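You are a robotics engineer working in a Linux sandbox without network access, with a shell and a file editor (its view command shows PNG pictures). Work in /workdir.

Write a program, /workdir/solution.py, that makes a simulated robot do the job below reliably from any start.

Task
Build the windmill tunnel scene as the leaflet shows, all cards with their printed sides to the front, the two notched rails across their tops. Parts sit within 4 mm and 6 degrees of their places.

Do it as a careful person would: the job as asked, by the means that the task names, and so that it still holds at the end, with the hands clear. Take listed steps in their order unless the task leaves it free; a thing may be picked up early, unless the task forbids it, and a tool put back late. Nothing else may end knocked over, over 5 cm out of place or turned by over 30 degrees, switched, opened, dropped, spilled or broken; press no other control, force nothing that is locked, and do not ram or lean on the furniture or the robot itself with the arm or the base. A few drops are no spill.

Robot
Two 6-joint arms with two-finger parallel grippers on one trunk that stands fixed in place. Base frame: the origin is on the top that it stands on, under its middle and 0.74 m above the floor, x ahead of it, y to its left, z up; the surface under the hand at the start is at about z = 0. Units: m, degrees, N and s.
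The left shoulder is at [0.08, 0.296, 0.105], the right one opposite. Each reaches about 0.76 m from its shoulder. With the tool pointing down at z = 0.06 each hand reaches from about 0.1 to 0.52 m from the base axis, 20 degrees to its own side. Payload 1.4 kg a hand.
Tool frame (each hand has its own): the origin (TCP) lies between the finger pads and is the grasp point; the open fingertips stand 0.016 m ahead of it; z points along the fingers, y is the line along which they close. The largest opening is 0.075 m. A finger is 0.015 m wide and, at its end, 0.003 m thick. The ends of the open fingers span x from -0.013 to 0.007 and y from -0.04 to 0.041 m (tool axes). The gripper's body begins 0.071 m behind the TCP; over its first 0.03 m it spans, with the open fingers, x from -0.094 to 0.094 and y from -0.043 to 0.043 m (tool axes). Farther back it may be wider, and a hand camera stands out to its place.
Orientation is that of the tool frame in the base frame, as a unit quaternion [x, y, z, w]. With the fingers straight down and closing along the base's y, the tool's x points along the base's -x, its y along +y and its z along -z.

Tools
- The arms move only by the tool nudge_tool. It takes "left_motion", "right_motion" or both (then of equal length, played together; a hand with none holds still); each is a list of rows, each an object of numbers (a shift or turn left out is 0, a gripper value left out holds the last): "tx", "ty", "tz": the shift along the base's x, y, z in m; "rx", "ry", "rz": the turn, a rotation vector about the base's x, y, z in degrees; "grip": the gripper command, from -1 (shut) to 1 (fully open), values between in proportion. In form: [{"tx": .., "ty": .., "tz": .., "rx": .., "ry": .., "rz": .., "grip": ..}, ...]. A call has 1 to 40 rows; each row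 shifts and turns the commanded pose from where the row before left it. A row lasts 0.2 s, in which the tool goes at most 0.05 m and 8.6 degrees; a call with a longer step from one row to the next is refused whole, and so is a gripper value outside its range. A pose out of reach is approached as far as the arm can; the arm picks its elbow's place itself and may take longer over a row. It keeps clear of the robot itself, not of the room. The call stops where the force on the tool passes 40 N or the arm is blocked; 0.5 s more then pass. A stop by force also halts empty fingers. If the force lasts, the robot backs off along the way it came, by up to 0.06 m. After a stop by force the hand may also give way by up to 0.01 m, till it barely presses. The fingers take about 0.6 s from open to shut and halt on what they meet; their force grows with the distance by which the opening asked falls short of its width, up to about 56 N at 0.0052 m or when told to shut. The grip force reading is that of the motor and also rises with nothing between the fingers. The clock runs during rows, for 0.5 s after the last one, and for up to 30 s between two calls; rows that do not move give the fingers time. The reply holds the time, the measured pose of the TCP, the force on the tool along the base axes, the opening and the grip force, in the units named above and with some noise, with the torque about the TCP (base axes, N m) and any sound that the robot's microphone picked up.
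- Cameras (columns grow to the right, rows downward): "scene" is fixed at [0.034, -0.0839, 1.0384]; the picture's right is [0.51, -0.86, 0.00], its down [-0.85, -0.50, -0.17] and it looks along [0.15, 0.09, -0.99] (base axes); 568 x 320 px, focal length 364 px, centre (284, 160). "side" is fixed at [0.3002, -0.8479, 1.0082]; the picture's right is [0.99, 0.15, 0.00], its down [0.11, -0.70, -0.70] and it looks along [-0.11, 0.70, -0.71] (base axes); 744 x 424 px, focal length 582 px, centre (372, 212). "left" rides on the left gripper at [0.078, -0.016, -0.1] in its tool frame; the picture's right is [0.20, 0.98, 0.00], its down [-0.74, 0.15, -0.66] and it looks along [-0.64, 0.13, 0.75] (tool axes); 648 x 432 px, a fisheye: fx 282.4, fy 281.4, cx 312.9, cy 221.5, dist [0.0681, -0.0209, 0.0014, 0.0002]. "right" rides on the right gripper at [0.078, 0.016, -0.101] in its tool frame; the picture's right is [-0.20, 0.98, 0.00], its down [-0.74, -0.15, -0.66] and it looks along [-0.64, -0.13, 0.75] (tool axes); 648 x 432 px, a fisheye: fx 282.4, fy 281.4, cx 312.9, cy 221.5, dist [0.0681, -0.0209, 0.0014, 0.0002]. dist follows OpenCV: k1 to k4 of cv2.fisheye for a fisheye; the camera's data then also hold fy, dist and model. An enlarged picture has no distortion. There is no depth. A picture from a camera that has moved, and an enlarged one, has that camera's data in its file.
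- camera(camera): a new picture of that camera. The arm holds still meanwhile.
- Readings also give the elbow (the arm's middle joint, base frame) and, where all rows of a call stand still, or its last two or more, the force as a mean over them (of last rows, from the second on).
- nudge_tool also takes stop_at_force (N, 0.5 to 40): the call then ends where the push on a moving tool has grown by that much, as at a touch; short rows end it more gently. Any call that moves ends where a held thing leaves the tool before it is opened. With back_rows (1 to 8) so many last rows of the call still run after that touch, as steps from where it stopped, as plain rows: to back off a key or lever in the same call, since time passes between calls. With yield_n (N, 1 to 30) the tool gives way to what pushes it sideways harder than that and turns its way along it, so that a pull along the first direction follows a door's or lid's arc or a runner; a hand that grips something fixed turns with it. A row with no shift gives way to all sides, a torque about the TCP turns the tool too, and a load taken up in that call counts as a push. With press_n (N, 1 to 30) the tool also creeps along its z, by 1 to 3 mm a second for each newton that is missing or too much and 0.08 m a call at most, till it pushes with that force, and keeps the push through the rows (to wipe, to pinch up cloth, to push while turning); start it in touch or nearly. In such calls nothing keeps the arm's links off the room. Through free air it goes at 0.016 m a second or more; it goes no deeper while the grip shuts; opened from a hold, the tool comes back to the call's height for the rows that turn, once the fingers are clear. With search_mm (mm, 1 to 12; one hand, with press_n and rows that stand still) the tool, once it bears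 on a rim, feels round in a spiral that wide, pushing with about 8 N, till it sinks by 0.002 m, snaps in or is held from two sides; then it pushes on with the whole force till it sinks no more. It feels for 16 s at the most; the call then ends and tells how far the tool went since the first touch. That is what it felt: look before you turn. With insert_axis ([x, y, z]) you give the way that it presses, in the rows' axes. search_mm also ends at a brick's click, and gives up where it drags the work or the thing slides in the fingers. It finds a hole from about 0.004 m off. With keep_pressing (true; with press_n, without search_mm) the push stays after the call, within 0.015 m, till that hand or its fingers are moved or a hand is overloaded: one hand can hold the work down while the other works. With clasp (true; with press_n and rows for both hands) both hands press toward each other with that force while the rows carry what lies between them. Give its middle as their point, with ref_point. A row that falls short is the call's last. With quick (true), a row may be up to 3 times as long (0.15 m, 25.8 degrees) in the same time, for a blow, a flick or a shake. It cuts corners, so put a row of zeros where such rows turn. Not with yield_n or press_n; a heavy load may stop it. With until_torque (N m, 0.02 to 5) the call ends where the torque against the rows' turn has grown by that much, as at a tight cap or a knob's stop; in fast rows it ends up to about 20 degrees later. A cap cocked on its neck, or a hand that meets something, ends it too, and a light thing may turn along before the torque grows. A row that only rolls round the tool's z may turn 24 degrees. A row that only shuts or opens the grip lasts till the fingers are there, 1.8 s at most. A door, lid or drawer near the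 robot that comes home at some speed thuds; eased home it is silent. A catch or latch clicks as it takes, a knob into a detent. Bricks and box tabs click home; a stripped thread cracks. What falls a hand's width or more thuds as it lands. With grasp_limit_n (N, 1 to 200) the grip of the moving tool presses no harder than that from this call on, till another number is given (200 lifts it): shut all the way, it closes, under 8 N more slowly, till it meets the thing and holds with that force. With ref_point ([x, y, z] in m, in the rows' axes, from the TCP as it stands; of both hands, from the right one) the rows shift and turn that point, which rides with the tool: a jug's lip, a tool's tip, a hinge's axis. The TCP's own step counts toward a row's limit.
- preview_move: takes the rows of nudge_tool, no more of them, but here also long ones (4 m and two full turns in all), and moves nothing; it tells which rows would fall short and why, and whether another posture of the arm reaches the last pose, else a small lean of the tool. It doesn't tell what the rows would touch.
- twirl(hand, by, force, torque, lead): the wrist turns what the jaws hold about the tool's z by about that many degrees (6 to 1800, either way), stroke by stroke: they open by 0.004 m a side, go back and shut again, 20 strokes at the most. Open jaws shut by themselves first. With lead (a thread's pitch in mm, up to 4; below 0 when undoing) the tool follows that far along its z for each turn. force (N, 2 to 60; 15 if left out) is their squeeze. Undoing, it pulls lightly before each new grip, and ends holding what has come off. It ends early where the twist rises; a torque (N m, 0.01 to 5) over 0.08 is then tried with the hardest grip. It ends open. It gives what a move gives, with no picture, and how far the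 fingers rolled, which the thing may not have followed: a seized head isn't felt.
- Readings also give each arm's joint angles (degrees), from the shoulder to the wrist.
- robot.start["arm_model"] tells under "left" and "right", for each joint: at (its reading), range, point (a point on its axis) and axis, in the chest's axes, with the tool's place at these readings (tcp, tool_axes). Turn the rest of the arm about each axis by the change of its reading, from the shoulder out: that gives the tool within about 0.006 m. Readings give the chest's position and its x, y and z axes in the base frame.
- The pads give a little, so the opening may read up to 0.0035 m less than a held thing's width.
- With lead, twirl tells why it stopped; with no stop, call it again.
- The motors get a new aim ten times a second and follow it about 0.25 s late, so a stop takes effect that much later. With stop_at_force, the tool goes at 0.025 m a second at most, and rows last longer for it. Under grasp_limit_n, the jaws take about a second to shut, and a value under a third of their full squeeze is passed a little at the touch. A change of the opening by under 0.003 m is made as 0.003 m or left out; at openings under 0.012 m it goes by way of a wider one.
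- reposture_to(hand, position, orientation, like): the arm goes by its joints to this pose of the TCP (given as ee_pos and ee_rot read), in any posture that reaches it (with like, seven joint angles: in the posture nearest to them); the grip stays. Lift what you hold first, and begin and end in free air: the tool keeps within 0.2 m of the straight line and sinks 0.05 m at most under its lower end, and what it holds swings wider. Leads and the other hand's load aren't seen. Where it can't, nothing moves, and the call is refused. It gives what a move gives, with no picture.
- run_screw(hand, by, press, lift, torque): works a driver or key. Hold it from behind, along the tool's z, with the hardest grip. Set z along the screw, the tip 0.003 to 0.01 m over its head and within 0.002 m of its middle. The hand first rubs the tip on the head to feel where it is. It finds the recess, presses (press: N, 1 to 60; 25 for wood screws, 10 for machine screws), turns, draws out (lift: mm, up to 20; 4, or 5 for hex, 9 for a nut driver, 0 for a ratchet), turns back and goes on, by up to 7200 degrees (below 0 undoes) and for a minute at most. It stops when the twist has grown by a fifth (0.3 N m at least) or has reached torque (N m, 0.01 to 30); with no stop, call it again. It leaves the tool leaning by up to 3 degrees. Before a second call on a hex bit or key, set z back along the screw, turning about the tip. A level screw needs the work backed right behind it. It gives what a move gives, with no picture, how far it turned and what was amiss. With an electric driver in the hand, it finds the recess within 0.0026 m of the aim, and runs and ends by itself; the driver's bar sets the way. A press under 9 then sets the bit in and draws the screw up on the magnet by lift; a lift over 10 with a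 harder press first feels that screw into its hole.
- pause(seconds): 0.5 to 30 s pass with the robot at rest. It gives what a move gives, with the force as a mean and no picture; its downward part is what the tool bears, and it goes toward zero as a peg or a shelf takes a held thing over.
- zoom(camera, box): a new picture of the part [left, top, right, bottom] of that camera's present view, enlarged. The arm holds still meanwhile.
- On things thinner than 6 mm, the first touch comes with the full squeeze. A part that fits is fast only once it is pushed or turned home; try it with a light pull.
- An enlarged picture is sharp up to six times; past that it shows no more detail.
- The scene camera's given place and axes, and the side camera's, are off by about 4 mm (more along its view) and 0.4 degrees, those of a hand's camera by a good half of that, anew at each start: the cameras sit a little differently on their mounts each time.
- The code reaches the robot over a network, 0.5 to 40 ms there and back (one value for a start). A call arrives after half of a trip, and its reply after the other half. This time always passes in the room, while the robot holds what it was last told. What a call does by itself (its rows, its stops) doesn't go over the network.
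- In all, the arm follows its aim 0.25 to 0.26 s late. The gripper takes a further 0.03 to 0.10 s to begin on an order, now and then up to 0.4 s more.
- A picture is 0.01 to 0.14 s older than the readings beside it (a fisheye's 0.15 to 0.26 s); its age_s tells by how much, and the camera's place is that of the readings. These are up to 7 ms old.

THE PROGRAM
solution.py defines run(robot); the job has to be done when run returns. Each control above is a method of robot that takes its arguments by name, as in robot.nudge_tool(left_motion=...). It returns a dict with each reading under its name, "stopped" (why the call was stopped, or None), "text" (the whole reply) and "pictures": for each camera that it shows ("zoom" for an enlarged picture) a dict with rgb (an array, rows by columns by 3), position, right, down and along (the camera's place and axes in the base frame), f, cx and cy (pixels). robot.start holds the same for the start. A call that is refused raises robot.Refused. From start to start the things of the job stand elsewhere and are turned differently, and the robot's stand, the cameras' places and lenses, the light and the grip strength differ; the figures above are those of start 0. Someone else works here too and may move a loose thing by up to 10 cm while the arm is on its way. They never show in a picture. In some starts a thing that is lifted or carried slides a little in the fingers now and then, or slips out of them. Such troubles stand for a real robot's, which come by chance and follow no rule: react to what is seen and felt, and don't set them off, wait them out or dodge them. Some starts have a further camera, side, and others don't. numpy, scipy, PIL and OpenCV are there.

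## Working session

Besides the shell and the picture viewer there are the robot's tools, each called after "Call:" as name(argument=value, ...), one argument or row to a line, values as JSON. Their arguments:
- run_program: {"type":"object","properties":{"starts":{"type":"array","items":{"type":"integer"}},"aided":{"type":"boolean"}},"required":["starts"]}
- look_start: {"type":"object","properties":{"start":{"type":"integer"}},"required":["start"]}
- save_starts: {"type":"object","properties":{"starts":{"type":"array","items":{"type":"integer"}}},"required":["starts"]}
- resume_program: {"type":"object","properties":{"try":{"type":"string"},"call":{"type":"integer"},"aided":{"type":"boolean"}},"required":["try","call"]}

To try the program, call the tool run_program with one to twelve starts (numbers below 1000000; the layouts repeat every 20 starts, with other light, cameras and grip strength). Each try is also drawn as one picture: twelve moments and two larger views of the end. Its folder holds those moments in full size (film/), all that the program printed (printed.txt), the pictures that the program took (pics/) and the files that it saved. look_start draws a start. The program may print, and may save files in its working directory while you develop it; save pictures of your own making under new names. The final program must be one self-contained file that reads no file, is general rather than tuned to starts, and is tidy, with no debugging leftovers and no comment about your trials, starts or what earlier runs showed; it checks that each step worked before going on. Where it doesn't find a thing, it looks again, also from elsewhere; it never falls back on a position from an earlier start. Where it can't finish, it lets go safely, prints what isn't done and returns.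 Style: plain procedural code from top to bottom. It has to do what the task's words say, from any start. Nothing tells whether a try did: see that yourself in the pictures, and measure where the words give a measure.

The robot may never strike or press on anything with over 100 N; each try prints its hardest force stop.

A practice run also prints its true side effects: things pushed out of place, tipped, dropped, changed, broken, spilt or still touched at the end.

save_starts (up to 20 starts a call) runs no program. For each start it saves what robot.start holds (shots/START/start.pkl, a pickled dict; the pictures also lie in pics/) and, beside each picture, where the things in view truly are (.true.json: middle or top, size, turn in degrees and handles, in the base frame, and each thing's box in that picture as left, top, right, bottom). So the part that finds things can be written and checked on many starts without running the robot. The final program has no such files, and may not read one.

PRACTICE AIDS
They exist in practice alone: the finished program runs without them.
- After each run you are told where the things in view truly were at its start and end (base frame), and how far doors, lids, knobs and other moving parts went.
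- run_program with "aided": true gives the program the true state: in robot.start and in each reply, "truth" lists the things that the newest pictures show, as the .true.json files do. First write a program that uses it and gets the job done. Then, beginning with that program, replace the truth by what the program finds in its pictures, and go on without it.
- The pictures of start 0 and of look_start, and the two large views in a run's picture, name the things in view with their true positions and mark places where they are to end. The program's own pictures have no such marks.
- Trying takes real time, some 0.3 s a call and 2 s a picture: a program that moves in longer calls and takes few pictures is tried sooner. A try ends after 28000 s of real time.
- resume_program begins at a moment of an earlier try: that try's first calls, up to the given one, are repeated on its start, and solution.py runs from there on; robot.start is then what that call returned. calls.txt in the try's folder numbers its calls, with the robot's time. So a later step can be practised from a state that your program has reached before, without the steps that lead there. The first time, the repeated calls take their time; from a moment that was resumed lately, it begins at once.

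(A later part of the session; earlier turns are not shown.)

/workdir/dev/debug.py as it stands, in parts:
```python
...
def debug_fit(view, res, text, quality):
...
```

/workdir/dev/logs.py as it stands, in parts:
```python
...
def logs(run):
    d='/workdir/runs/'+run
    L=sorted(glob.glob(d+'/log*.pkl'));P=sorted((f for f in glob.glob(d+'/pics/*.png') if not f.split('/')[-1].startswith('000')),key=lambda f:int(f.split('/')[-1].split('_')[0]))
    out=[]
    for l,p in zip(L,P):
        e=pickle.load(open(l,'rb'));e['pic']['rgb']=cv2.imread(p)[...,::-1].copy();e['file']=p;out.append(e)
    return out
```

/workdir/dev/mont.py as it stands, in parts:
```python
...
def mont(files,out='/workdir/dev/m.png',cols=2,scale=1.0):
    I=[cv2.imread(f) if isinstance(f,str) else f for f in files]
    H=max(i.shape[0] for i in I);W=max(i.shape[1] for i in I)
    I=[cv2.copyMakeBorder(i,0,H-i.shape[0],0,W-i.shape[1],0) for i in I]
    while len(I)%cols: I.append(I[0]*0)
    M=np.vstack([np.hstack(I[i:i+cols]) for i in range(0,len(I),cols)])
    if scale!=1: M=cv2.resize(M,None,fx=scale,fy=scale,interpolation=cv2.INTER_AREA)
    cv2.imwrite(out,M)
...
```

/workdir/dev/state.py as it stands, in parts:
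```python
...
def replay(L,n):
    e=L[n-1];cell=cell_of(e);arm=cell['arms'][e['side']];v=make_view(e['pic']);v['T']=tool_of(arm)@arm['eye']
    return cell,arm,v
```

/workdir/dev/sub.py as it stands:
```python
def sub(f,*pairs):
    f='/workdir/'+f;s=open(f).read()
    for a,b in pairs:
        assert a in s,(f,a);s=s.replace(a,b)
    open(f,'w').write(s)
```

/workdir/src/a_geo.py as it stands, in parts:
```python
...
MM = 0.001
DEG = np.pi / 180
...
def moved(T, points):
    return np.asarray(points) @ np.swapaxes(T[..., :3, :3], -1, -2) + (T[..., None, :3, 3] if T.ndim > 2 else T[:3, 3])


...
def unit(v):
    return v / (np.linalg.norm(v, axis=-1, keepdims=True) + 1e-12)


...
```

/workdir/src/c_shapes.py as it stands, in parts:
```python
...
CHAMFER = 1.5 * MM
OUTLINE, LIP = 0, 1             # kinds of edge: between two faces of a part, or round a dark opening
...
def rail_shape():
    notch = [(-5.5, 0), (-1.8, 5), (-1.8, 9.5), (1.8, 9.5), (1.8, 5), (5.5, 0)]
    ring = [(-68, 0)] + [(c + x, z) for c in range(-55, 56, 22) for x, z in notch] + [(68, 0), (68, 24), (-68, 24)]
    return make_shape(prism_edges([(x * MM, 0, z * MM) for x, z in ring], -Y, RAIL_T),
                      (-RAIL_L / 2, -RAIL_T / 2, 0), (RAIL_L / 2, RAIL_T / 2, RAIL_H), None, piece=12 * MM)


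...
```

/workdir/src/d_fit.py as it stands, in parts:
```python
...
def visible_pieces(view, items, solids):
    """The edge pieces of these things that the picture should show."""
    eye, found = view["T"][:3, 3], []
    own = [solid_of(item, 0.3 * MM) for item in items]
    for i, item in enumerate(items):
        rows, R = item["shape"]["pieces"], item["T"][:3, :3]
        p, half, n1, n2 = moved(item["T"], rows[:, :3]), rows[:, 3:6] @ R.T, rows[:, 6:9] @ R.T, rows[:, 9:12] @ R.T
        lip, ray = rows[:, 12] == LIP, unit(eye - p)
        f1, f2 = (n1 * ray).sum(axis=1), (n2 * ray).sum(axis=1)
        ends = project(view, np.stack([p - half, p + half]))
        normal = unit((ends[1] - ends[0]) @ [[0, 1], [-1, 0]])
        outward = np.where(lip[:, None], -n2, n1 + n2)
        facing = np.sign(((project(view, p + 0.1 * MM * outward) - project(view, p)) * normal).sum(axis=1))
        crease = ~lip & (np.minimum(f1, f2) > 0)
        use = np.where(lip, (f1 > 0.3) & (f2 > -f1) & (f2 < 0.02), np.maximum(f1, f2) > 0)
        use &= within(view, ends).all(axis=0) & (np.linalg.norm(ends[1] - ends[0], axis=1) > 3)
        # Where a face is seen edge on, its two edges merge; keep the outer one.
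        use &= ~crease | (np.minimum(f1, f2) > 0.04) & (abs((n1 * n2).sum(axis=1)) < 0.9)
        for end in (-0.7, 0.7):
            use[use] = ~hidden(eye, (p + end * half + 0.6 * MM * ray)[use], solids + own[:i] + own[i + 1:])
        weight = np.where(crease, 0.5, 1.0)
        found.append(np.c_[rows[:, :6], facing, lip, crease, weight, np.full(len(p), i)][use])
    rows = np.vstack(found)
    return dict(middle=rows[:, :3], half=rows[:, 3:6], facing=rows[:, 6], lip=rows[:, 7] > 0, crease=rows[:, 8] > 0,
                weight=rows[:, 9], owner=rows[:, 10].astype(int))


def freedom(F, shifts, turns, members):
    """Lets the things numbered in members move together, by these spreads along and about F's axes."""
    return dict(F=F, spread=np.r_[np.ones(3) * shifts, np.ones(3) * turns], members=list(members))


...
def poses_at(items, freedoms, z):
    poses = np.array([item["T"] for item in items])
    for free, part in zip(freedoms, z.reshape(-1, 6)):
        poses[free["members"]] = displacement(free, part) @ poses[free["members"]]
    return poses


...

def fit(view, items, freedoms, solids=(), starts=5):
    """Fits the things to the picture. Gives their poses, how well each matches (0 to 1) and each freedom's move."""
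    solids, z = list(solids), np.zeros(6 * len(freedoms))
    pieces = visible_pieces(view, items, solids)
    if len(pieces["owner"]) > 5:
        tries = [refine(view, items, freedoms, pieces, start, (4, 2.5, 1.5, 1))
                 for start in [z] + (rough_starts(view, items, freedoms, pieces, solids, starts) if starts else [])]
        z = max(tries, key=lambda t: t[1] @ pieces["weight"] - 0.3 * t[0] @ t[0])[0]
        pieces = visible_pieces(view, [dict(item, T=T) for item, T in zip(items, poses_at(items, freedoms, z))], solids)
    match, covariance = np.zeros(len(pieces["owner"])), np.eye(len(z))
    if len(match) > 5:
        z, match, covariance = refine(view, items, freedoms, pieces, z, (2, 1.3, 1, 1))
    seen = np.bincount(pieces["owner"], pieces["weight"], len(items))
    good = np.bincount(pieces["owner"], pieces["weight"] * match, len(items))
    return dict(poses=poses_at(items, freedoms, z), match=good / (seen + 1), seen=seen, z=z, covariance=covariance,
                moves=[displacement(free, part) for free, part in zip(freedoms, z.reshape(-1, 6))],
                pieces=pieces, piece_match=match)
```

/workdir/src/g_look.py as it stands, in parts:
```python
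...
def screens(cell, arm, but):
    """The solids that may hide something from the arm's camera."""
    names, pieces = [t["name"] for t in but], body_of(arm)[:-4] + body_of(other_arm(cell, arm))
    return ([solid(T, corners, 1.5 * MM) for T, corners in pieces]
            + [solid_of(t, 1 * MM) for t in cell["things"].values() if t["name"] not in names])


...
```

```bash
cd /workdir && cat src/i_do.py dev/debug.py dev/aided.py dev/state.py dev/lay20.py dev/t15.py dev/sub.py dev/mont.py build.sh
```

```text
# ---------------------------------------------------------------- taking and setting a part

FINGERTIPS = np.array([[-8 * MM, 0, TIP], [8 * MM, 0, TIP]])
# What to add to the aim, across and along the slot, when a part has not gone in.
RETRIES = np.array([(0, 0), (0, 0), (0, 1.6), (0, -1.6), (1.2, 0), (-1.2, 0), (0, 3), (0, -3)]) * MM


def foot_of(item):
    """The two ends of the part's underside, in its own frame."""
    along = np.argmax(item["shape"]["high"][:2])
    return np.outer([-1, 1], np.eye(3)[along] * item["shape"]["high"][along])


def hover(cell, arm, T, pivot, opening=None):
    """Travels to pose T, or as near to it as the joints and a safe gap to all things allow."""
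    spots = [leaning(arm, T @ shift(y=side * MM), pivot) for side in (0, 6, -6, 12, -12)]
    spots = [q for q in spots if q is not None]
    if not spots:
        raise Trouble("out of the %s arm's reach" % arm["side"])
    gaps = clearance(cell, arm, spots, opening or arm["opening"], load_of(arm))
    travel(cell, arm, spots[np.minimum(gaps, 11 * MM).round(3).argmax()], opening)


def reachable(arm, T, pivot):
    """Pose T, leaned about a point of the tool as far as the joints need."""
    q = leaning(arm, T, moved(T, pivot), 0.7 * DEG)
    if q is None:
        raise Trouble("out of the %s arm's reach" % arm["side"])
    return forward(arm, q + arm["error"])


def look_at(cell, arm, item, holder):
    """Takes a picture of the part and its holder, and renews the poses of all that stands in the holder."""
    view = hand_picture(cell, arm, np.vstack([corners_of(t) for t in (item, holder) if t]))
    if arm["held"] and not fit_held(cell, arm, view):
        raise Trouble("the %s isn't in the hand" % item["name"])
    if holder and not fit_group(cell, arm, view, holder):
        raise Trouble("the %s isn't where it was" % holder["name"])
    return view


def take(cell, arm, item, grasp):
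    kind, holder = item["kind"], cell["things"][item["on"] or item["name"]]
    low, high = best_way(cell, arm, item, seat_of(cell, item), grasp)
    overlap = item["shape"]["high"][2] - moved(grasp, TIP * Z)[2]
    above = shift(z=overlap + (34 if kind == "light" else 16) * MM)
    goal = pose_of(cell, seat_of(cell, item)) @ low @ grasp
    for _ in range(3):
        hover(cell, arm, above @ goal, moved(above @ goal, TIP * Z), OPENING[kind])
        look_at(cell, arm, item, holder)
        if item["match"] < 0.35:
            raise Trouble("the %s isn't where it was" % item["name"])
        goal = pose_of(cell, seat_of(cell, item)) @ low @ grasp
        if miss_at(tool_of(arm), above @ goal, FINGERTIPS) < 25 * MM:
            break
    astride = shift(*(moved(item["T"] @ grasp, TIP * Z) - moved(goal, TIP * Z))) @ goal
    steer(cell, arm, reachable(arm, shift(z=overlap + 3 * MM) @ astride, TIP * Z), FINGERTIPS, 1.2 * MM, (0.5, 1, 0.3), 8 * MM)
    steer(cell, arm, reachable(arm, astride, TIP * Z), FINGERTIPS, 1 * MM, (0.7, 1, 0.7), 5 * MM)
    if steer(cell, arm, goal, FINGERTIPS, 1 * MM, (0.6, 1, 0.6)) > 4 * MM:
        raise Trouble("the fingers don't get round the %s" % item["name"])
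    set_grip(cell, arm, 0)
    note("took", item["name"], "opening %.1f" % (arm["opening"] / MM))
    off = inv(tool_of(arm)) @ goal
    in_hand = screw(np.r_[off[:3, 3] * (1, 0, 1), rotvec(off) * (0, 1, 0)]) @ inv(grasp)
    out = pose_of(cell, seat_of(cell, item)) @ high @ inv(in_hand)
    arm.update(held=item, in_hand=in_hand, as_taken=in_hand)
    item["on"] = None
    steer(cell, arm, out, moved(in_hand, foot_of(item)), 2 * MM, step=4 * MM, rounds=2)
    look_at(cell, arm, item, None)


def line_up(cell, arm, seat, high, watcher):
    """Brings the held part, by sight, right over its seat."""
    item, holder = arm["held"], cell["things"].get(seat[0])
    for look in range(5):
        look_at(cell, arm, item, holder)
        if watcher and look == 1:
            free = freedom(tool_of(arm) @ shift(z=TIP / 2), np.array([4, 1, 4]) * MM, np.array([0.4, 2.5, 0.4]) * DEG, [0])
            if (T := watch(cell, watcher, item, holder, free)) is not None:
                note("  watched", ((moved(inv(item["T"]) @ T, foot_of(item)) - foot_of(item)) / MM).round(1).tolist())
                arm["in_hand"] = arm["as_taken"] = slid_to(arm, inv(tool_of(arm)) @ T)
                item["T"] = tool_of(arm) @ arm["in_hand"]
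        off = moved(inv(pose_of(cell, seat) @ high) @ item["T"], foot_of(item)) - foot_of(item)
        note("  look", (off / MM).round(1).tolist())
        if look and abs(off[:, :2]).max() < 1.6 * MM and np.ptp(off[:, 2]) < 2.5 * MM:
            break
        steer(cell, arm, pose_of(cell, seat) @ high @ inv(arm["in_hand"]), moved(arm["in_hand"], foot_of(item)),
              0.8 * MM, (0.6, 1, 0.3))


def lower_into(cell, arm, seat, watcher):
    """Lines the held part up and lowers it into its seat; lifts it and tries again where it doesn't go in."""
    item = arm["held"]
    low, high = best_way(cell, arm, item, seat, inv(arm["in_hand"]))
    tool_at = lambda T: pose_of(cell, seat) @ T @ inv(arm["in_hand"])
    for across, along in RETRIES:
        offset = shift(across, along) if item["kind"] != "rail" else shift(along, across)
        line_up(cell, arm, seat, offset @ high, watcher)
        left = press_down(cell, arm, tool_at(offset @ high), tool_at(shift(z=-2 * MM) @ low), arm["in_hand"][:3, 3]) - 2 * MM
        note("  left %.1f" % (left / MM))
        if left < max(0.4 * (high[2, 3] - low[2, 3] - 4 * MM), 1.5 * MM):
            return
        steer(cell, arm, tool_at(shift(z=1 * MM) @ high), moved(arm["in_hand"], foot_of(item)), 2 * MM, rounds=3)
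    raise Trouble("the %s doesn't go into its place" % item["name"])


def withdraw(cell, arm, item):
    """Draws the open fingers up off the part."""
    rise = max(corners_of(item)[:, 2].max() - moved(tool_of(arm), TIP * Z)[2], 0) + 8 * MM
    steer(cell, arm, reachable(arm, shift(z=rise) @ tool_of(arm), TIP * Z), FINGERTIPS, 3 * MM, step=5 * MM, rounds=2)


def set_down(cell, arm, seat):
    item, watcher = arm["held"], other_arm(cell, arm)
    T = shift(z=9 * MM) @ pose_of(cell, seat) @ best_way(cell, arm, item, seat, inv(arm["in_hand"]))[1]
    hover(cell, arm, T @ inv(arm["in_hand"]), T[:3, 3])
    if not seat[0] or item["kind"] == "light" or not go_watch(cell, watcher, item):
        watcher = None
    lower_into(cell, arm, seat, watcher)
    set_grip(cell, arm, OPENING[item["kind"]])
    arm["held"] = None
    item.update(T=pose_of(cell, seat), on=seat[0])
    holder = cell["things"][seat[0] or item["name"]]
    if watcher:
        item["T"] = pose_of(cell, seat) @ shift(z=3 * MM)
        T = watch(cell, watcher, item, holder, freedom(item["T"], np.array([0.7, 1.2, 6]) * MM, np.array([2, 3, 0.5]) * DEG, [0]))
        item["T"] = pose_of(cell, seat)
        if T is not None:
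            note("  seated", ((moved(inv(item["T"]) @ T, foot_of(item)) - foot_of(item)) / MM).round(1).tolist(), rotvec(inv(item["T"]) @ T) / DEG)
    withdraw(cell, arm, item)
    look_at(cell, arm, item, holder)
    note("  set", item["name"], "match %.2f" % item["match"], (inv(pose_of(cell, seat)) @ item["T"])[:3, 3] / MM, rotvec(inv(pose_of(cell, seat)) @ item["T"]) / DEG)


def park(cell, arm):
    if abs(arm["read"] - PARKED).max() > 5 * DEG:
        travel(cell, arm, PARKED)


def bring(cell, name):
    item = cell["things"][name]
    for _ in range(4):
        for arm in cell["arms"].values():
            park(cell, arm)
        arm, grasp, seat, final = next_move(cell, item, places_of(cell, name))
        take(cell, arm, item, grasp)
        set_down(cell, arm, seat)
        if final:
            return


# DEBUG
import pickle, time
np.set_printoptions(precision=1, suppress=True, linewidth=200)
LOGN = [0]; TRACE = []; TR = []
def log(cell, tag, reply, **more):
    LOGN[0] += 1
    arms = {s: {k: v for k, v in a.items() if k not in ("lens", "held")} | dict(held=a["held"] and a["held"]["name"]) for s, a in cell["arms"].items()}
    pic = dict(reply["pictures"]["zoom"]) if "zoom" in reply["pictures"] else dict(list(reply["pictures"].values())[0])
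    del pic["rgb"]
    pickle.dump(dict(tag=tag, pic=pic, truth=reply.get("truth"), arms=arms, room=cell["room"], things={n: {k: v for k, v in t.items() if k != "shape"} for n, t in cell["things"].items()}, **more), open("log%03d.pkl" % LOGN[0], "wb"))
def note(*words):
    open("notes.txt", "a").write("[%d] " % LOGN[0] + " ".join(str(w) for w in words) + "\n")
def trace(*words):
    open("trace.txt", "a").write("[%d] " % LOGN[0] + " ".join(str(w) for w in words) + " | " + " ".join("%.1f,%.1f,%.1f" % tuple(t / MM) for t in TRACE) + "\n")
    TRACE.clear()
def debug_fit(view, res, text, quality):
    im = view.setdefault("overlay", np.ascontiguousarray(view["rgb"][..., ::-1])); P = res["pieces"]
    if len(P["owner"]):
        a = project(view, placed(res["poses"], P["owner"], P["middle"] - 0.6 * P["half"])); b = project(view, placed(res["poses"], P["owner"], P["middle"] + 0.6 * P["half"]))
        for u, v, m in zip(a, b, res["piece_match"]):
            cv2.line(im, tuple(np.int32(u * 16)), tuple(np.int32(v * 16)), (0, 255, 0) if m > 0.6 else (255, 200, 0) if m > 0.25 else (255, 0, 255), 1, cv2.LINE_AA, 4)
    view["line"] = view.get("line", 0) + 16
    t = "%d %s %.2f | " % (LOGN[0], text, quality) + " ".join("%.2f/%d" % m for m in zip(res["match"], res["seen"]))
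    cv2.putText(im, t, (3, view["line"]), 0, .5, (0, 0, 0), 3); cv2.putText(im, t, (3, view["line"]), 0, .5, (255, 255, 255), 1)
    cv2.imwrite("fit%03d.jpg" % LOGN[0], im)
def truth_pose(t):
    yaw = (t["yaw"] + 90) * DEG
    return on_table(*t["centre"][:2], yaw) @ shift(z=t["foot_top_z"][0])
def truth_survey(cell, truth):
    T = {}; rails = 0
    for t in truth:
        c = t["name"].split()[0]; P = truth_pose(t)
        if t["name"] == "slotted base": T["base"] = thing("base", "base", base_shape(), P)
        if c in ORDER and "card" in t["name"]: T[c] = thing(c, "card", card_shape(c), P @ shift(-t["tilt"] * MM) @ turn(Y, t["tilt"] * DEG), "rack 1" if c in ("yellow", "blue", "cream") else "rack 2")
        if "title card" in t["name"]: T["title"] = thing("title", "title", title_shape(), P, "rack 2")
        if c == "battery": T["light"] = thing("light", "light", light_shape(), P)
        if c == "notched":
            rails += 1; T["rail %d" % rails] = thing("rail %d" % rails, "rail", rail_shape(), P)
    T["rack 1"] = thing("rack 1", "rack", rack_shape(3), level(T["blue"]["T"]))
    T["rack 2"] = thing("rack 2", "rack", rack_shape(4), level(T["red"]["T"]) @ shift(18 * MM))
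    cell["things"] = T
    far = max(corners_of(t)[:, 0].max() for t in T.values())
    far = max([far] + [t["centre"][0] + 0.165 for t in truth if "spacing" in t["name"]])
    cell["room"].append((shift(far + 0.005) @ turn(Y, 30 * DEG), np.array([0, -1, 0]), np.array([0.2, 1, 0.35])))

def run(robot):
    cell = make_cell(robot)
    cell["views"] = {c: make_view(p) for c, p in robot.start["pictures"].items() if c in ("scene", "side")}
    for arm in cell["arms"].values():
        T = tool_of(arm)
        up = [leaning(arm, shift(z=s) @ T, moved(T, TIP * Z) + s * Z) for s in (0.02, 0.04, 0.06)]
        play(cell, arm, up + [np.r_[up[-1][0], RAISED[1:]], PARKED])
    r = robot.camera(camera="scene"); log(cell, "whole", r)
    truth_survey(cell, r["truth"])
    calibrate(cell)
    for name in STEPS:
        try:
            bring(cell, name)
        except Trouble as t:
            note("TROUBLE", t); print(name, t); break
    for arm in cell["arms"].values():
        if not arm["held"]: travel(cell, arm, PARKED)
    r = robot.camera(camera="scene"); log(cell, "whole", r)
STEPS = ["light"] + ORDER + ["rail 1", "rail 2", "title"]
from truth import *
from logs import logs
g=load();exec(open('/workdir/dev/debug.py').read(),g);globals().update(g)
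g['note']=lambda *w:print(*w)
from mont import mont
def shape_of(t):
    k=t['kind']
    return base_shape() if k=='base' else card_shape(t['name']) if k=='card' else title_shape() if k=='title' else rail_shape() if k=='rail' else light_shape() if k=='light' else rack_shape(3 if t['name']=='rack 1' else 4)
def cell_of(e):
    cell=dict(things={n:dict(t,shape=shape_of(t)) for n,t in e['things'].items()},arms={s:dict(a) for s,a in e['arms'].items()},room=e['room'])
    for a in cell['arms'].values(): a['held']=cell['things'][a['held']] if a['held'] else None
    return cell
def last(): return sorted(glob.glob('/workdir/runs/*'))[-1].split('/')[-1]
def rect(v,T,u,w,origin,ur,wr,s=6,grid=5):
    """rectified picture of the plane origin + a*u + b*w in frame T (mm)"""
    a,b=np.meshgrid(np.arange(ur[0],ur[1],1/s),np.arange(wr[1],wr[0],-1/s))
    P=(np.array(origin)+a[...,None]*u+b[...,None]*w)*MM
    uv=project(v,moved(T,P.reshape(-1,3))).reshape(a.shape+(2,)).astype(np.float32)
    im=cv2.remap(np.ascontiguousarray(v['rgb'][...,::-1]),uv,None,cv2.INTER_CUBIC)
    for i in range(-200,200,grid):
        for j in range(-200,200,grid):
            if grid: cv2.circle(im,(int(round((i-ur[0])*s)),int(round((wr[1]-j)*s))),1,(255,255,255) if i%(2*grid) or j%(2*grid) else (0,255,255),-1)
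    return im
def replay(L,n):
    e=L[n-1];cell=cell_of(e);arm=cell['arms'][e['side']];v=make_view(e['pic']);v['T']=tool_of(arm)@arm['eye']
    return cell,arm,v
from state import *
import time
def world(s):
    class R: start=start(s)
    cell=make_cell(R)
    for a in cell['arms'].values():
        a['read']=PARKED.copy(); a['command']=PARKED.copy(); a['opening']=0
    truth_survey(cell,things(s))
    return cell
def seat_it(cell,name,seat):
    cell['things'][name].update(T=cell['things'][seat[0]]['T']@seat[1],on=seat[0])
from state import *
import sys
np.set_printoptions(precision=2)
L=logs(sys.argv[1])
for i,e in enumerate(L[:-1]):
    if e['tag']!='hand' or i+1<int(sys.argv[2]) or i+1>int(sys.argv[3]): continue
    a=e['arms'][e['side']];b=L[i+1]['arms'][e['side']]
    if not a['held'] or a['held']=='light':continue
    H=b['in_hand'];n=H[:3,0]*np.sign(H[1,0])
    T=forward(a,a['read']+a['error'])@H
    tr=[t for t in e['truth'] if t['name'].startswith(a['held'])]
    tb=[t for t in e['truth'] if t['name'].startswith('slotted')]
    s=''
    if tr and tb:
        B=L[i+1]['things']['base']['T'];Bt=truth_pose(tb[0])
        s='true-est %s yaw true %d-%d est %.1f'%((moved(inv(Bt),tr[0]['centre'])-moved(inv(B)@T,[0,0,CARD_H/2]))*1000,tr[0]['yaw'],tb[0]['yaw'],wrap(yaw_of(T)-yaw_of(B))/DEG)
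    print(i+1,e['side'][0],a['held'],'normal',n[[0,2]]/DEG,'off %.2f'%((moved(inv(H),TIP/2*Z)[0])*np.sign(H[1,0])*-1000),s)
def sub(f,*pairs):
    f='/workdir/'+f;s=open(f).read()
    for a,b in pairs:
        assert a in s,(f,a);s=s.replace(a,b)
    open(f,'w').write(s)
import sys,cv2,numpy as np
def mont(files,out='/workdir/dev/m.png',cols=2,scale=1.0):
    I=[cv2.imread(f) if isinstance(f,str) else f for f in files]
    H=max(i.shape[0] for i in I);W=max(i.shape[1] for i in I)
    I=[cv2.copyMakeBorder(i,0,H-i.shape[0],0,W-i.shape[1],0) for i in I]
    while len(I)%cols: I.append(I[0]*0)
    M=np.vstack([np.hstack(I[i:i+cols]) for i in range(0,len(I),cols)])
    if scale!=1: M=cv2.resize(M,None,fx=scale,fy=scale,interpolation=cv2.INTER_AREA)
    cv2.imwrite(out,M)
if __name__=='__main__':
    mont(sys.argv[3:],cols=int(sys.argv[1]),scale=float(sys.argv[2]))
#!/bin/bash
# usage: build.sh [extra files]   (development build with debug helpers)
cd /workdir; cat src/[a-z]_*.py dev/debug.py "$@" > solution.py; python3 -c "import ast;ast.parse(open('solution.py').read())"
```

```bash
cd /workdir && ls runs/015_start3 | head -20; cat runs/015_start3/notes.txt; cat dev/logs.py dev/truth.py
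```

```text
calls.txt
film
film.png
fit002.jpg
fit003.jpg
fit004.jpg
fit005.jpg
fit006.jpg
fit007.jpg
fit008.jpg
fit009.jpg
fit010.jpg
fit011.jpg
fit012.jpg
fit013.jpg
fit014.jpg
fit015.jpg
fit016.jpg
fit017.jpg
fit018.jpg
[7] left 6 misfit 3.7 [-0.4 -0.1  0.1 -0.9 -0.8  3.6] [-0.3  0.5  2.7] [224.7 107.7]
[13] right 6 misfit 3.7 [-0.2 -0.1  0.7 -1.6  0.9 -1.1] [ 1.3  1.8 -0.8] [227.7 110.8]
[13] == light left merit -1.1 0.0 base [82.  0.] [ 0.  0. -1.] [ 0.   0.  10.5]
[14] took light opening 35.8
[16]   look [[0.6, 0.7, 6.1], [0.6, 1.0, 5.9]]
[17]   look [[-0.4, -0.7, 0.2], [-0.4, -0.9, 0.1]]
[17]   left 0.3
[18]   set light match 0.88 [ 0.1 -0.6  0.9] [ 0.1 -0.2 -0. ]
[18] == blue left merit -1.9 0.0 base [44.  0.] [ 0.  -0.1 -1. ] [ 0.  0. 98.]
[19] took blue opening 1.6
[20]   watch seen 0.96 facing 0.79 [110.8 -46.5 131.5  56.4 138.5  79.3] True
[21]   look [[0.9, 3.6, 7.9], [1.3, 3.5, 10.5]]
[23]   watched [[-4.1, -2.4, 3.1], [-5.6, -2.4, 2.2]]
[23]   look [[0.9, -2.7, 3.9], [0.6, -2.7, 3.0]]
[24]   slid 0.59 -> 0.87
[24]   look [[-0.4, 1.1, -0.3], [0.2, 1.1, -0.3]]
[24]   left 0.4
[25]   seated [[1.2, -0.6, 2.3], [-2.5, -0.6, 1.4]] [-0.4 -0.4  1.6]
[26]   set blue match 0.81 [-0.1  0.1 -0. ] [-0.   0.4 -0.1]
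[26] == red right merit -2.6 0.0 base [22.  0.] [ 0.   0.3 -0.9] [ 0.  0. 98.]
[27] took red opening 1.9
[28]   watch seen 0.96 facing 0.77 [ 90.6 -45.3 117.7  83.4 130.2  46.1] True
[29]   look [[0.2, -1.0, 9.6], [0.5, -1.0, 9.6]]
[31]   watched [[-0.0, 0.2, -0.8], [0.2, 0.2, 0.4]]
[31]   look [[-0.7, 0.0, -0.9], [-0.8, 0.0, -0.6]]
[31]   left -1.5
[32]   seated [[-0.2, 1.9, 1.4], [-0.0, 1.9, 1.9]] [ 0.2 -2.2 -0.1]
[33]   set red match 0.74 [ 0.4 -0.2  0. ] [-0.  -1.1  0.1]
[33] == green right merit -3.2 0.0 base [0. 0.] [ 0.   0.3 -0.9] [ 0.  0. 98.]
[34] took green opening 1.9
[35]   watch seen 0.92 facing 0.49 [ 36.7 -54.8 116.2  77.   81.9 -25. ] True
[36]   look [[0.6, -1.5, 13.1], [0.7, -1.5, 13.7]]
[38]   watched [[-0.4, -0.3, -0.5], [0.8, -0.4, 0.2]]
[38]   look [[1.1, -0.7, -1.8], [1.1, -0.7, -1.2]]
[38]   left -1.6
[39]   seated [[0.0, 0.9, 0.5], [0.3, 0.9, 0.4]] [-0.1 -0.3 -0.1]
[40]   set green match 0.75 [0.4 0.1 0. ] [-0.   0.7  0.1]
[40] == yellow left merit -1.9 0.0 base [-22.   0.] [ 0.  -0.1 -1. ] [ 0.  0. 98.]
[41] took yellow opening 1.9
[42]   watch seen 0.96 facing 0.61 [ 75.3 -44.  124.   51.2  96.6  61.6] True
[43]   look [[0.9, 3.3, 8.8], [1.0, 3.3, 10.7]]
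[45]   watched [[-0.8, -1.6, 1.5], [-1.7, -1.6, 0.0]]
[45]   look [[0.2, -2.1, 2.0], [-0.1, -2.1, 0.2]]
[46]   look [[0.9, 1.0, 1.4], [0.5, 1.0, 1.2]]
[46]   left 0.7
[47]   seated [[0.6, -1.0, 0.1], [-0.6, -1.0, -0.0]] [-0.1  0.8  0.5]
[48]   set yellow match 0.74 [0.1 0.7 0. ] [ 0.   0.6 -0.1]
[48] == pink right merit -2.3 0.0 base [-44.   0.] [ 0.   0.3 -1. ] [ 0.  0. 98.]
[49] took pink opening 1.9
[51]   look [[-0.9, -0.6, 9.9], [-0.9, -0.6, 8.5]]
[52]   look [[-0.7, -0.3, 0.5], [-0.7, -0.3, 0.2]]
[52]   left -1.0
[53]   set pink match 0.79 [0.1 0.2 0. ] [-0.   0.3  0.1]
[53] == cream left merit -2.5 0.0 base [-66.   0.] [ 0.  -0.1 -1. ] [ 0.  0. 98.]
[54] took cream opening 1.6
[55]   watch seen 0.96 facing 0.52 [ 70.4 -57.4 139.9  40.1  86.5  43.5] True
[56]   look [[1.1, 2.3, 10.3], [0.9, 2.3, 12.2]]
[58]   watched [[-0.6, -1.7, 2.0], [-0.7, -1.7, 1.7]]
[58]   look [[0.2, -1.4, 2.6], [-0.3, -1.4, 2.4]]
[58]   left 0.3
[59]   seated [[0.2, -0.2, 0.5], [-0.8, -0.2, 1.1]] [0.3 0.4 0.4]
[60]   set cream match 0.79 [-0.  1. -0.] [-0.  -0.4  0.1]
[60] == rail 1 left merit -2.7 0.0 base [-11. -45.] [-0.3  0.  -1. ] [ 0.   0.  15.8]
[61] took rail 1 opening 11.2
[62]   watch seen 0.90 facing 0.81 [ 27.9 -42.  108.6  71.9  53.8   3.8] True
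[63]   look [[0.3, -1.4, 10.5], [0.3, -1.4, 12.2]]
[65]   watched [[4.3, 2.3, 0.1], [4.3, 1.2, -1.4]]
[65]   look [[3.1, -0.8, -0.2], [3.1, -0.1, -1.3]]
[66]   slid 0.45 -> 0.69
[66]   look [[-1.5, 1.1, 1.2], [-1.5, 0.5, 2.1]]
[66]   left 1.6
[67]   seated [[0.1, 2.5, 0.9], [0.1, 1.3, 0.4]] [-0.5  0.2 -0.5]
[68]   set rail 1 match 0.88 [-1.  -0.4  1.5] [-0.4  0.1  0.1]
[68] == rail 2 left merit -1.3 0.0 base [-11.  45.] [-0.2  0.  -1. ] [ 0.   0.  15.2]
[69] took rail 2 opening 10.9
[70]   watch seen 0.90 facing 0.89 [ 43.5 -20.2  83.6  78.   61.9 -18.6] True
[71]   look [[-0.6, -2.4, 11.7], [-0.6, -1.2, 11.3]]
[73]   watched [[1.4, 0.1, -0.3], [1.4, -0.3, 0.5]]
[73]   look [[2.2, 0.3, -1.1], [2.2, -0.5, -0.5]]
[74]   look [[1.0, -0.4, -0.2], [1.0, -0.1, -0.0]]
[74]   left -0.3
[75]   seated [[1.0, -0.7, -0.2], [1.0, -0.9, -0.2]] [-0.9 -0.  -0.1]
[76]   set rail 2 match 0.86 [-0.3 -0.5  1.6] [ 0.   0.4 -0.1]
[76] == title left merit -2.5 0.0 base [-95.   0.] [ 0.  -0.3 -0.9] [ 0. -9. 27.]
[77] took title opening 1.6
[78]   watch seen 0.89 facing 0.33 [ 48.9 -23.7 132.4  31.8  44.3 -54.8] True
[79]   slid 0.56 -> 0.76
[79]   look [[-3.8, 8.8, 20.7], [-3.2, 8.8, 19.2]]
[81]   watched [[-0.2, -1.7, -4.7], [-0.4, -1.7, -3.2]]
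[81]   look [[-0.5, -2.8, -3.9], [-0.4, -2.8, -3.5]]
[82]   look [[1.4, 0.7, 0.2], [1.0, 0.7, 0.3]]
[82]   left -1.9
[84]   set title match 0.68 [ 0.  -0.1  0. ] [ 0.   1.1 -0. ]
import glob,pickle,cv2,numpy as np,re
def logs(run):
    d='/workdir/runs/'+run
    L=sorted(glob.glob(d+'/log*.pkl'));P=sorted((f for f in glob.glob(d+'/pics/*.png') if not f.split('/')[-1].startswith('000')),key=lambda f:int(f.split('/')[-1].split('_')[0]))
    out=[]
    for l,p in zip(L,P):
        e=pickle.load(open(l,'rb'));e['pic']['rgb']=cv2.imread(p)[...,::-1].copy();e['file']=p;out.append(e)
    return out
import json,glob,pickle,numpy as np,sys
def things(s):
    T={}
    for f in glob.glob(f'/workdir/shots/{s%20}/pics/*.true.json'):
        for t in json.load(open(f))['things']:
            T[(t['name'],tuple(t['centre']))]=t
    return list(T.values())
def start(s): return pickle.load(open(f'/workdir/shots/{s}/start.pkl','rb'))
def load(*mods):
    g={}
    fs=sorted(glob.glob('/workdir/src/*.py'))
    if mods: fs=[f for f in fs if f.split('/')[-1][0] in mods[0]]
    for f in fs: exec(compile(open(f).read(),f,'exec'),g)
    return g
```

View /workdir/start0/pics/000_side.png

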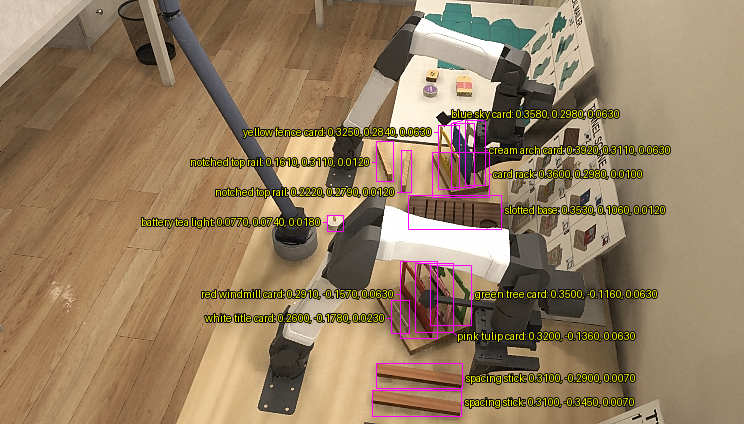

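```bash
cd /workdir/dev && python3 mont.py 2 1.0 ../runs/015_start3/fit023.jpg ../runs/015_start3/fit065.jpg ../runs/015_start3/fit081.jpg ../runs/015_start3/fit045.jpg
```

```text
(no output)
```

View /workdir/dev/m.png

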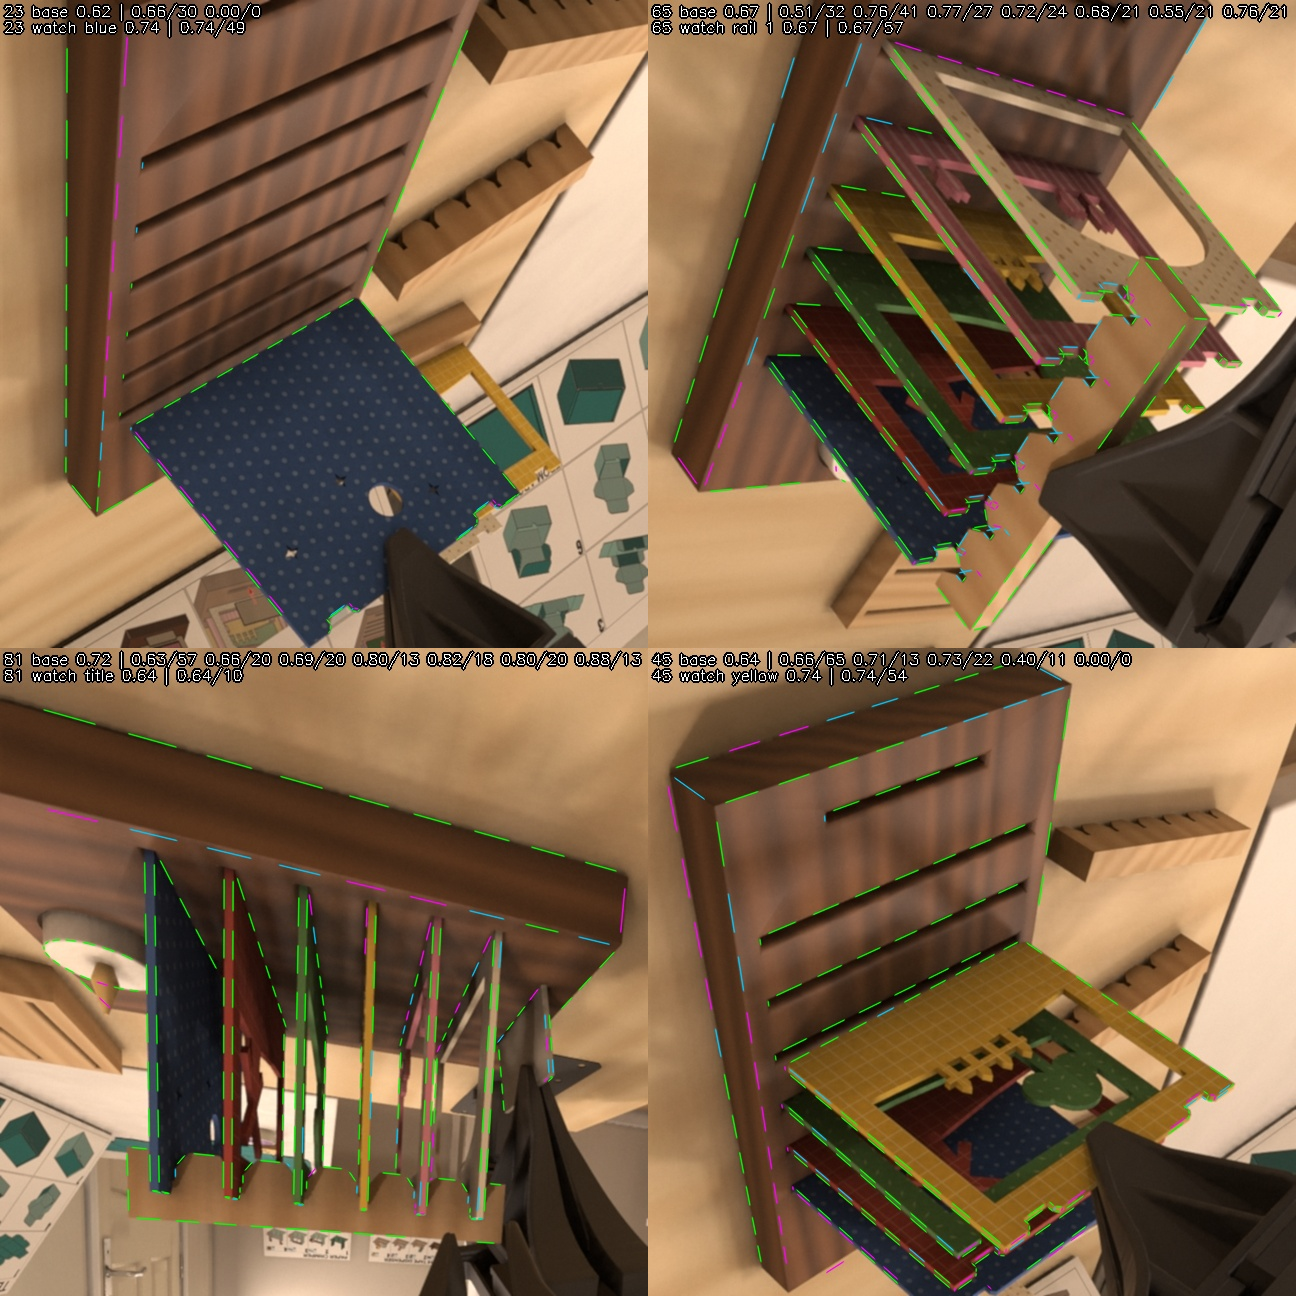

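```bash
cd /workdir/dev && cat > /tmp/p1.py <<'EOF'
from sub import sub
sub('src/d_fit.py',
("""        rows, R = item["shape"]["pieces"], item["T"][:3, :3]
        p, half, n1, n2 = moved(item["T"], rows[:, :3]), rows[:, 3:6] @ R.T, rows[:, 6:9] @ R.T, rows[:, 9:12] @ R.T
        lip, ray = rows[:, 12] == LIP, unit(eye - p)
        f1, f2 = (n1 * ray).sum(axis=1), (n2 * ray).sum(axis=1)
""","""        rows, R = item["shape"]["pieces"].copy(), item["T"][:3, :3]
        half, n1, n2 = rows[:, 3:6] @ R.T, rows[:, 6:9] @ R.T, rows[:, 9:12] @ R.T
        lip, ray = rows[:, 12] == LIP, unit(eye - moved(item["T"], rows[:, :3]))
        f1, f2 = (n1 * ray).sum(axis=1), (n2 * ray).sum(axis=1)
        # Seen from a low angle, an opening begins at the top of its chamfer.
        rows[:, :3] += (lip & (f2 < -f1))[:, None] * CHAMFER * (rows[:, 6:9] - rows[:, 9:12])
        p = moved(item["T"], rows[:, :3])
"""),
("(f1 > 0.3) & (f2 > -f1) & (f2 < 0.02)","(f1 > 0.25) & (f2 < 0.02)"),
("def fit(view, items, freedoms, solids=(), starts=5):","def fit(view, items, freedoms, solids=(), starts=5, z=None):"),
("""    solids, z = list(solids), np.zeros(6 * len(freedoms))
    pieces = visible_pieces(view, items, solids)
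""","""    solids, z = list(solids), np.zeros(6 * len(freedoms)) if z is None else z
    at = lambda z: [dict(item, T=T) for item, T in zip(items, poses_at(items, freedoms, z))]
    pieces = visible_pieces(view, at(z), solids)
"""),
("visible_pieces(view, [dict(item, T=T) for item, T in zip(items, poses_at(items, freedoms, z))], solids)","visible_pieces(view, at(z), solids)"))
sub('src/c_shapes.py',("[(-5.5, 0), (-1.8, 5), (-1.8, 9.5), (1.8, 9.5), (1.8, 5), (5.5, 0)]","[(-6.2, 0), (-1.7, 5.3), (-1.7, 9.5), (1.7, 9.5), (1.7, 5.3), (6.2, 0)]"))
EOF
PYTHONPATH=. python3 /tmp/p1.py && cat > t18.py <<'EOF'
from state import *
import os
os.makedirs('/tmp/w',exist_ok=True);os.chdir('/tmp/w')
L=logs('015_start3');out=[]
for n in (23,31,45,38):
    cell,arm,v=replay(L,n);base=cell['things']['base']
    f=fit(v,[base],[freedom(base['T'],8*MM,2*DEG,[0])],screens(cell,arm,[base]),8)
    print(n,f['match'],f['seen'],f['z']*np.r_[8,8,8,2,2,2])
    debug_fit(v,f,'b',0);out.append(v['overlay'])
mont(out)
EOF
python3 t18.py
```

```text
23 [0.8] [73.5] [ 3.1  1.2  0.7  0.7 -0.2 -0.1]
31 [0.9] [57.] [ 0.8  0.5 -3.3  0.1  0.1  0.2]
45 [0.7] [62.5] [ 3.4  2.2 -0.1  0.4 -1.  -0.8]
38 [0.7] [56.5] [ 1.4 -1.  -2.5 -0.  -0.2 -0.2]
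```

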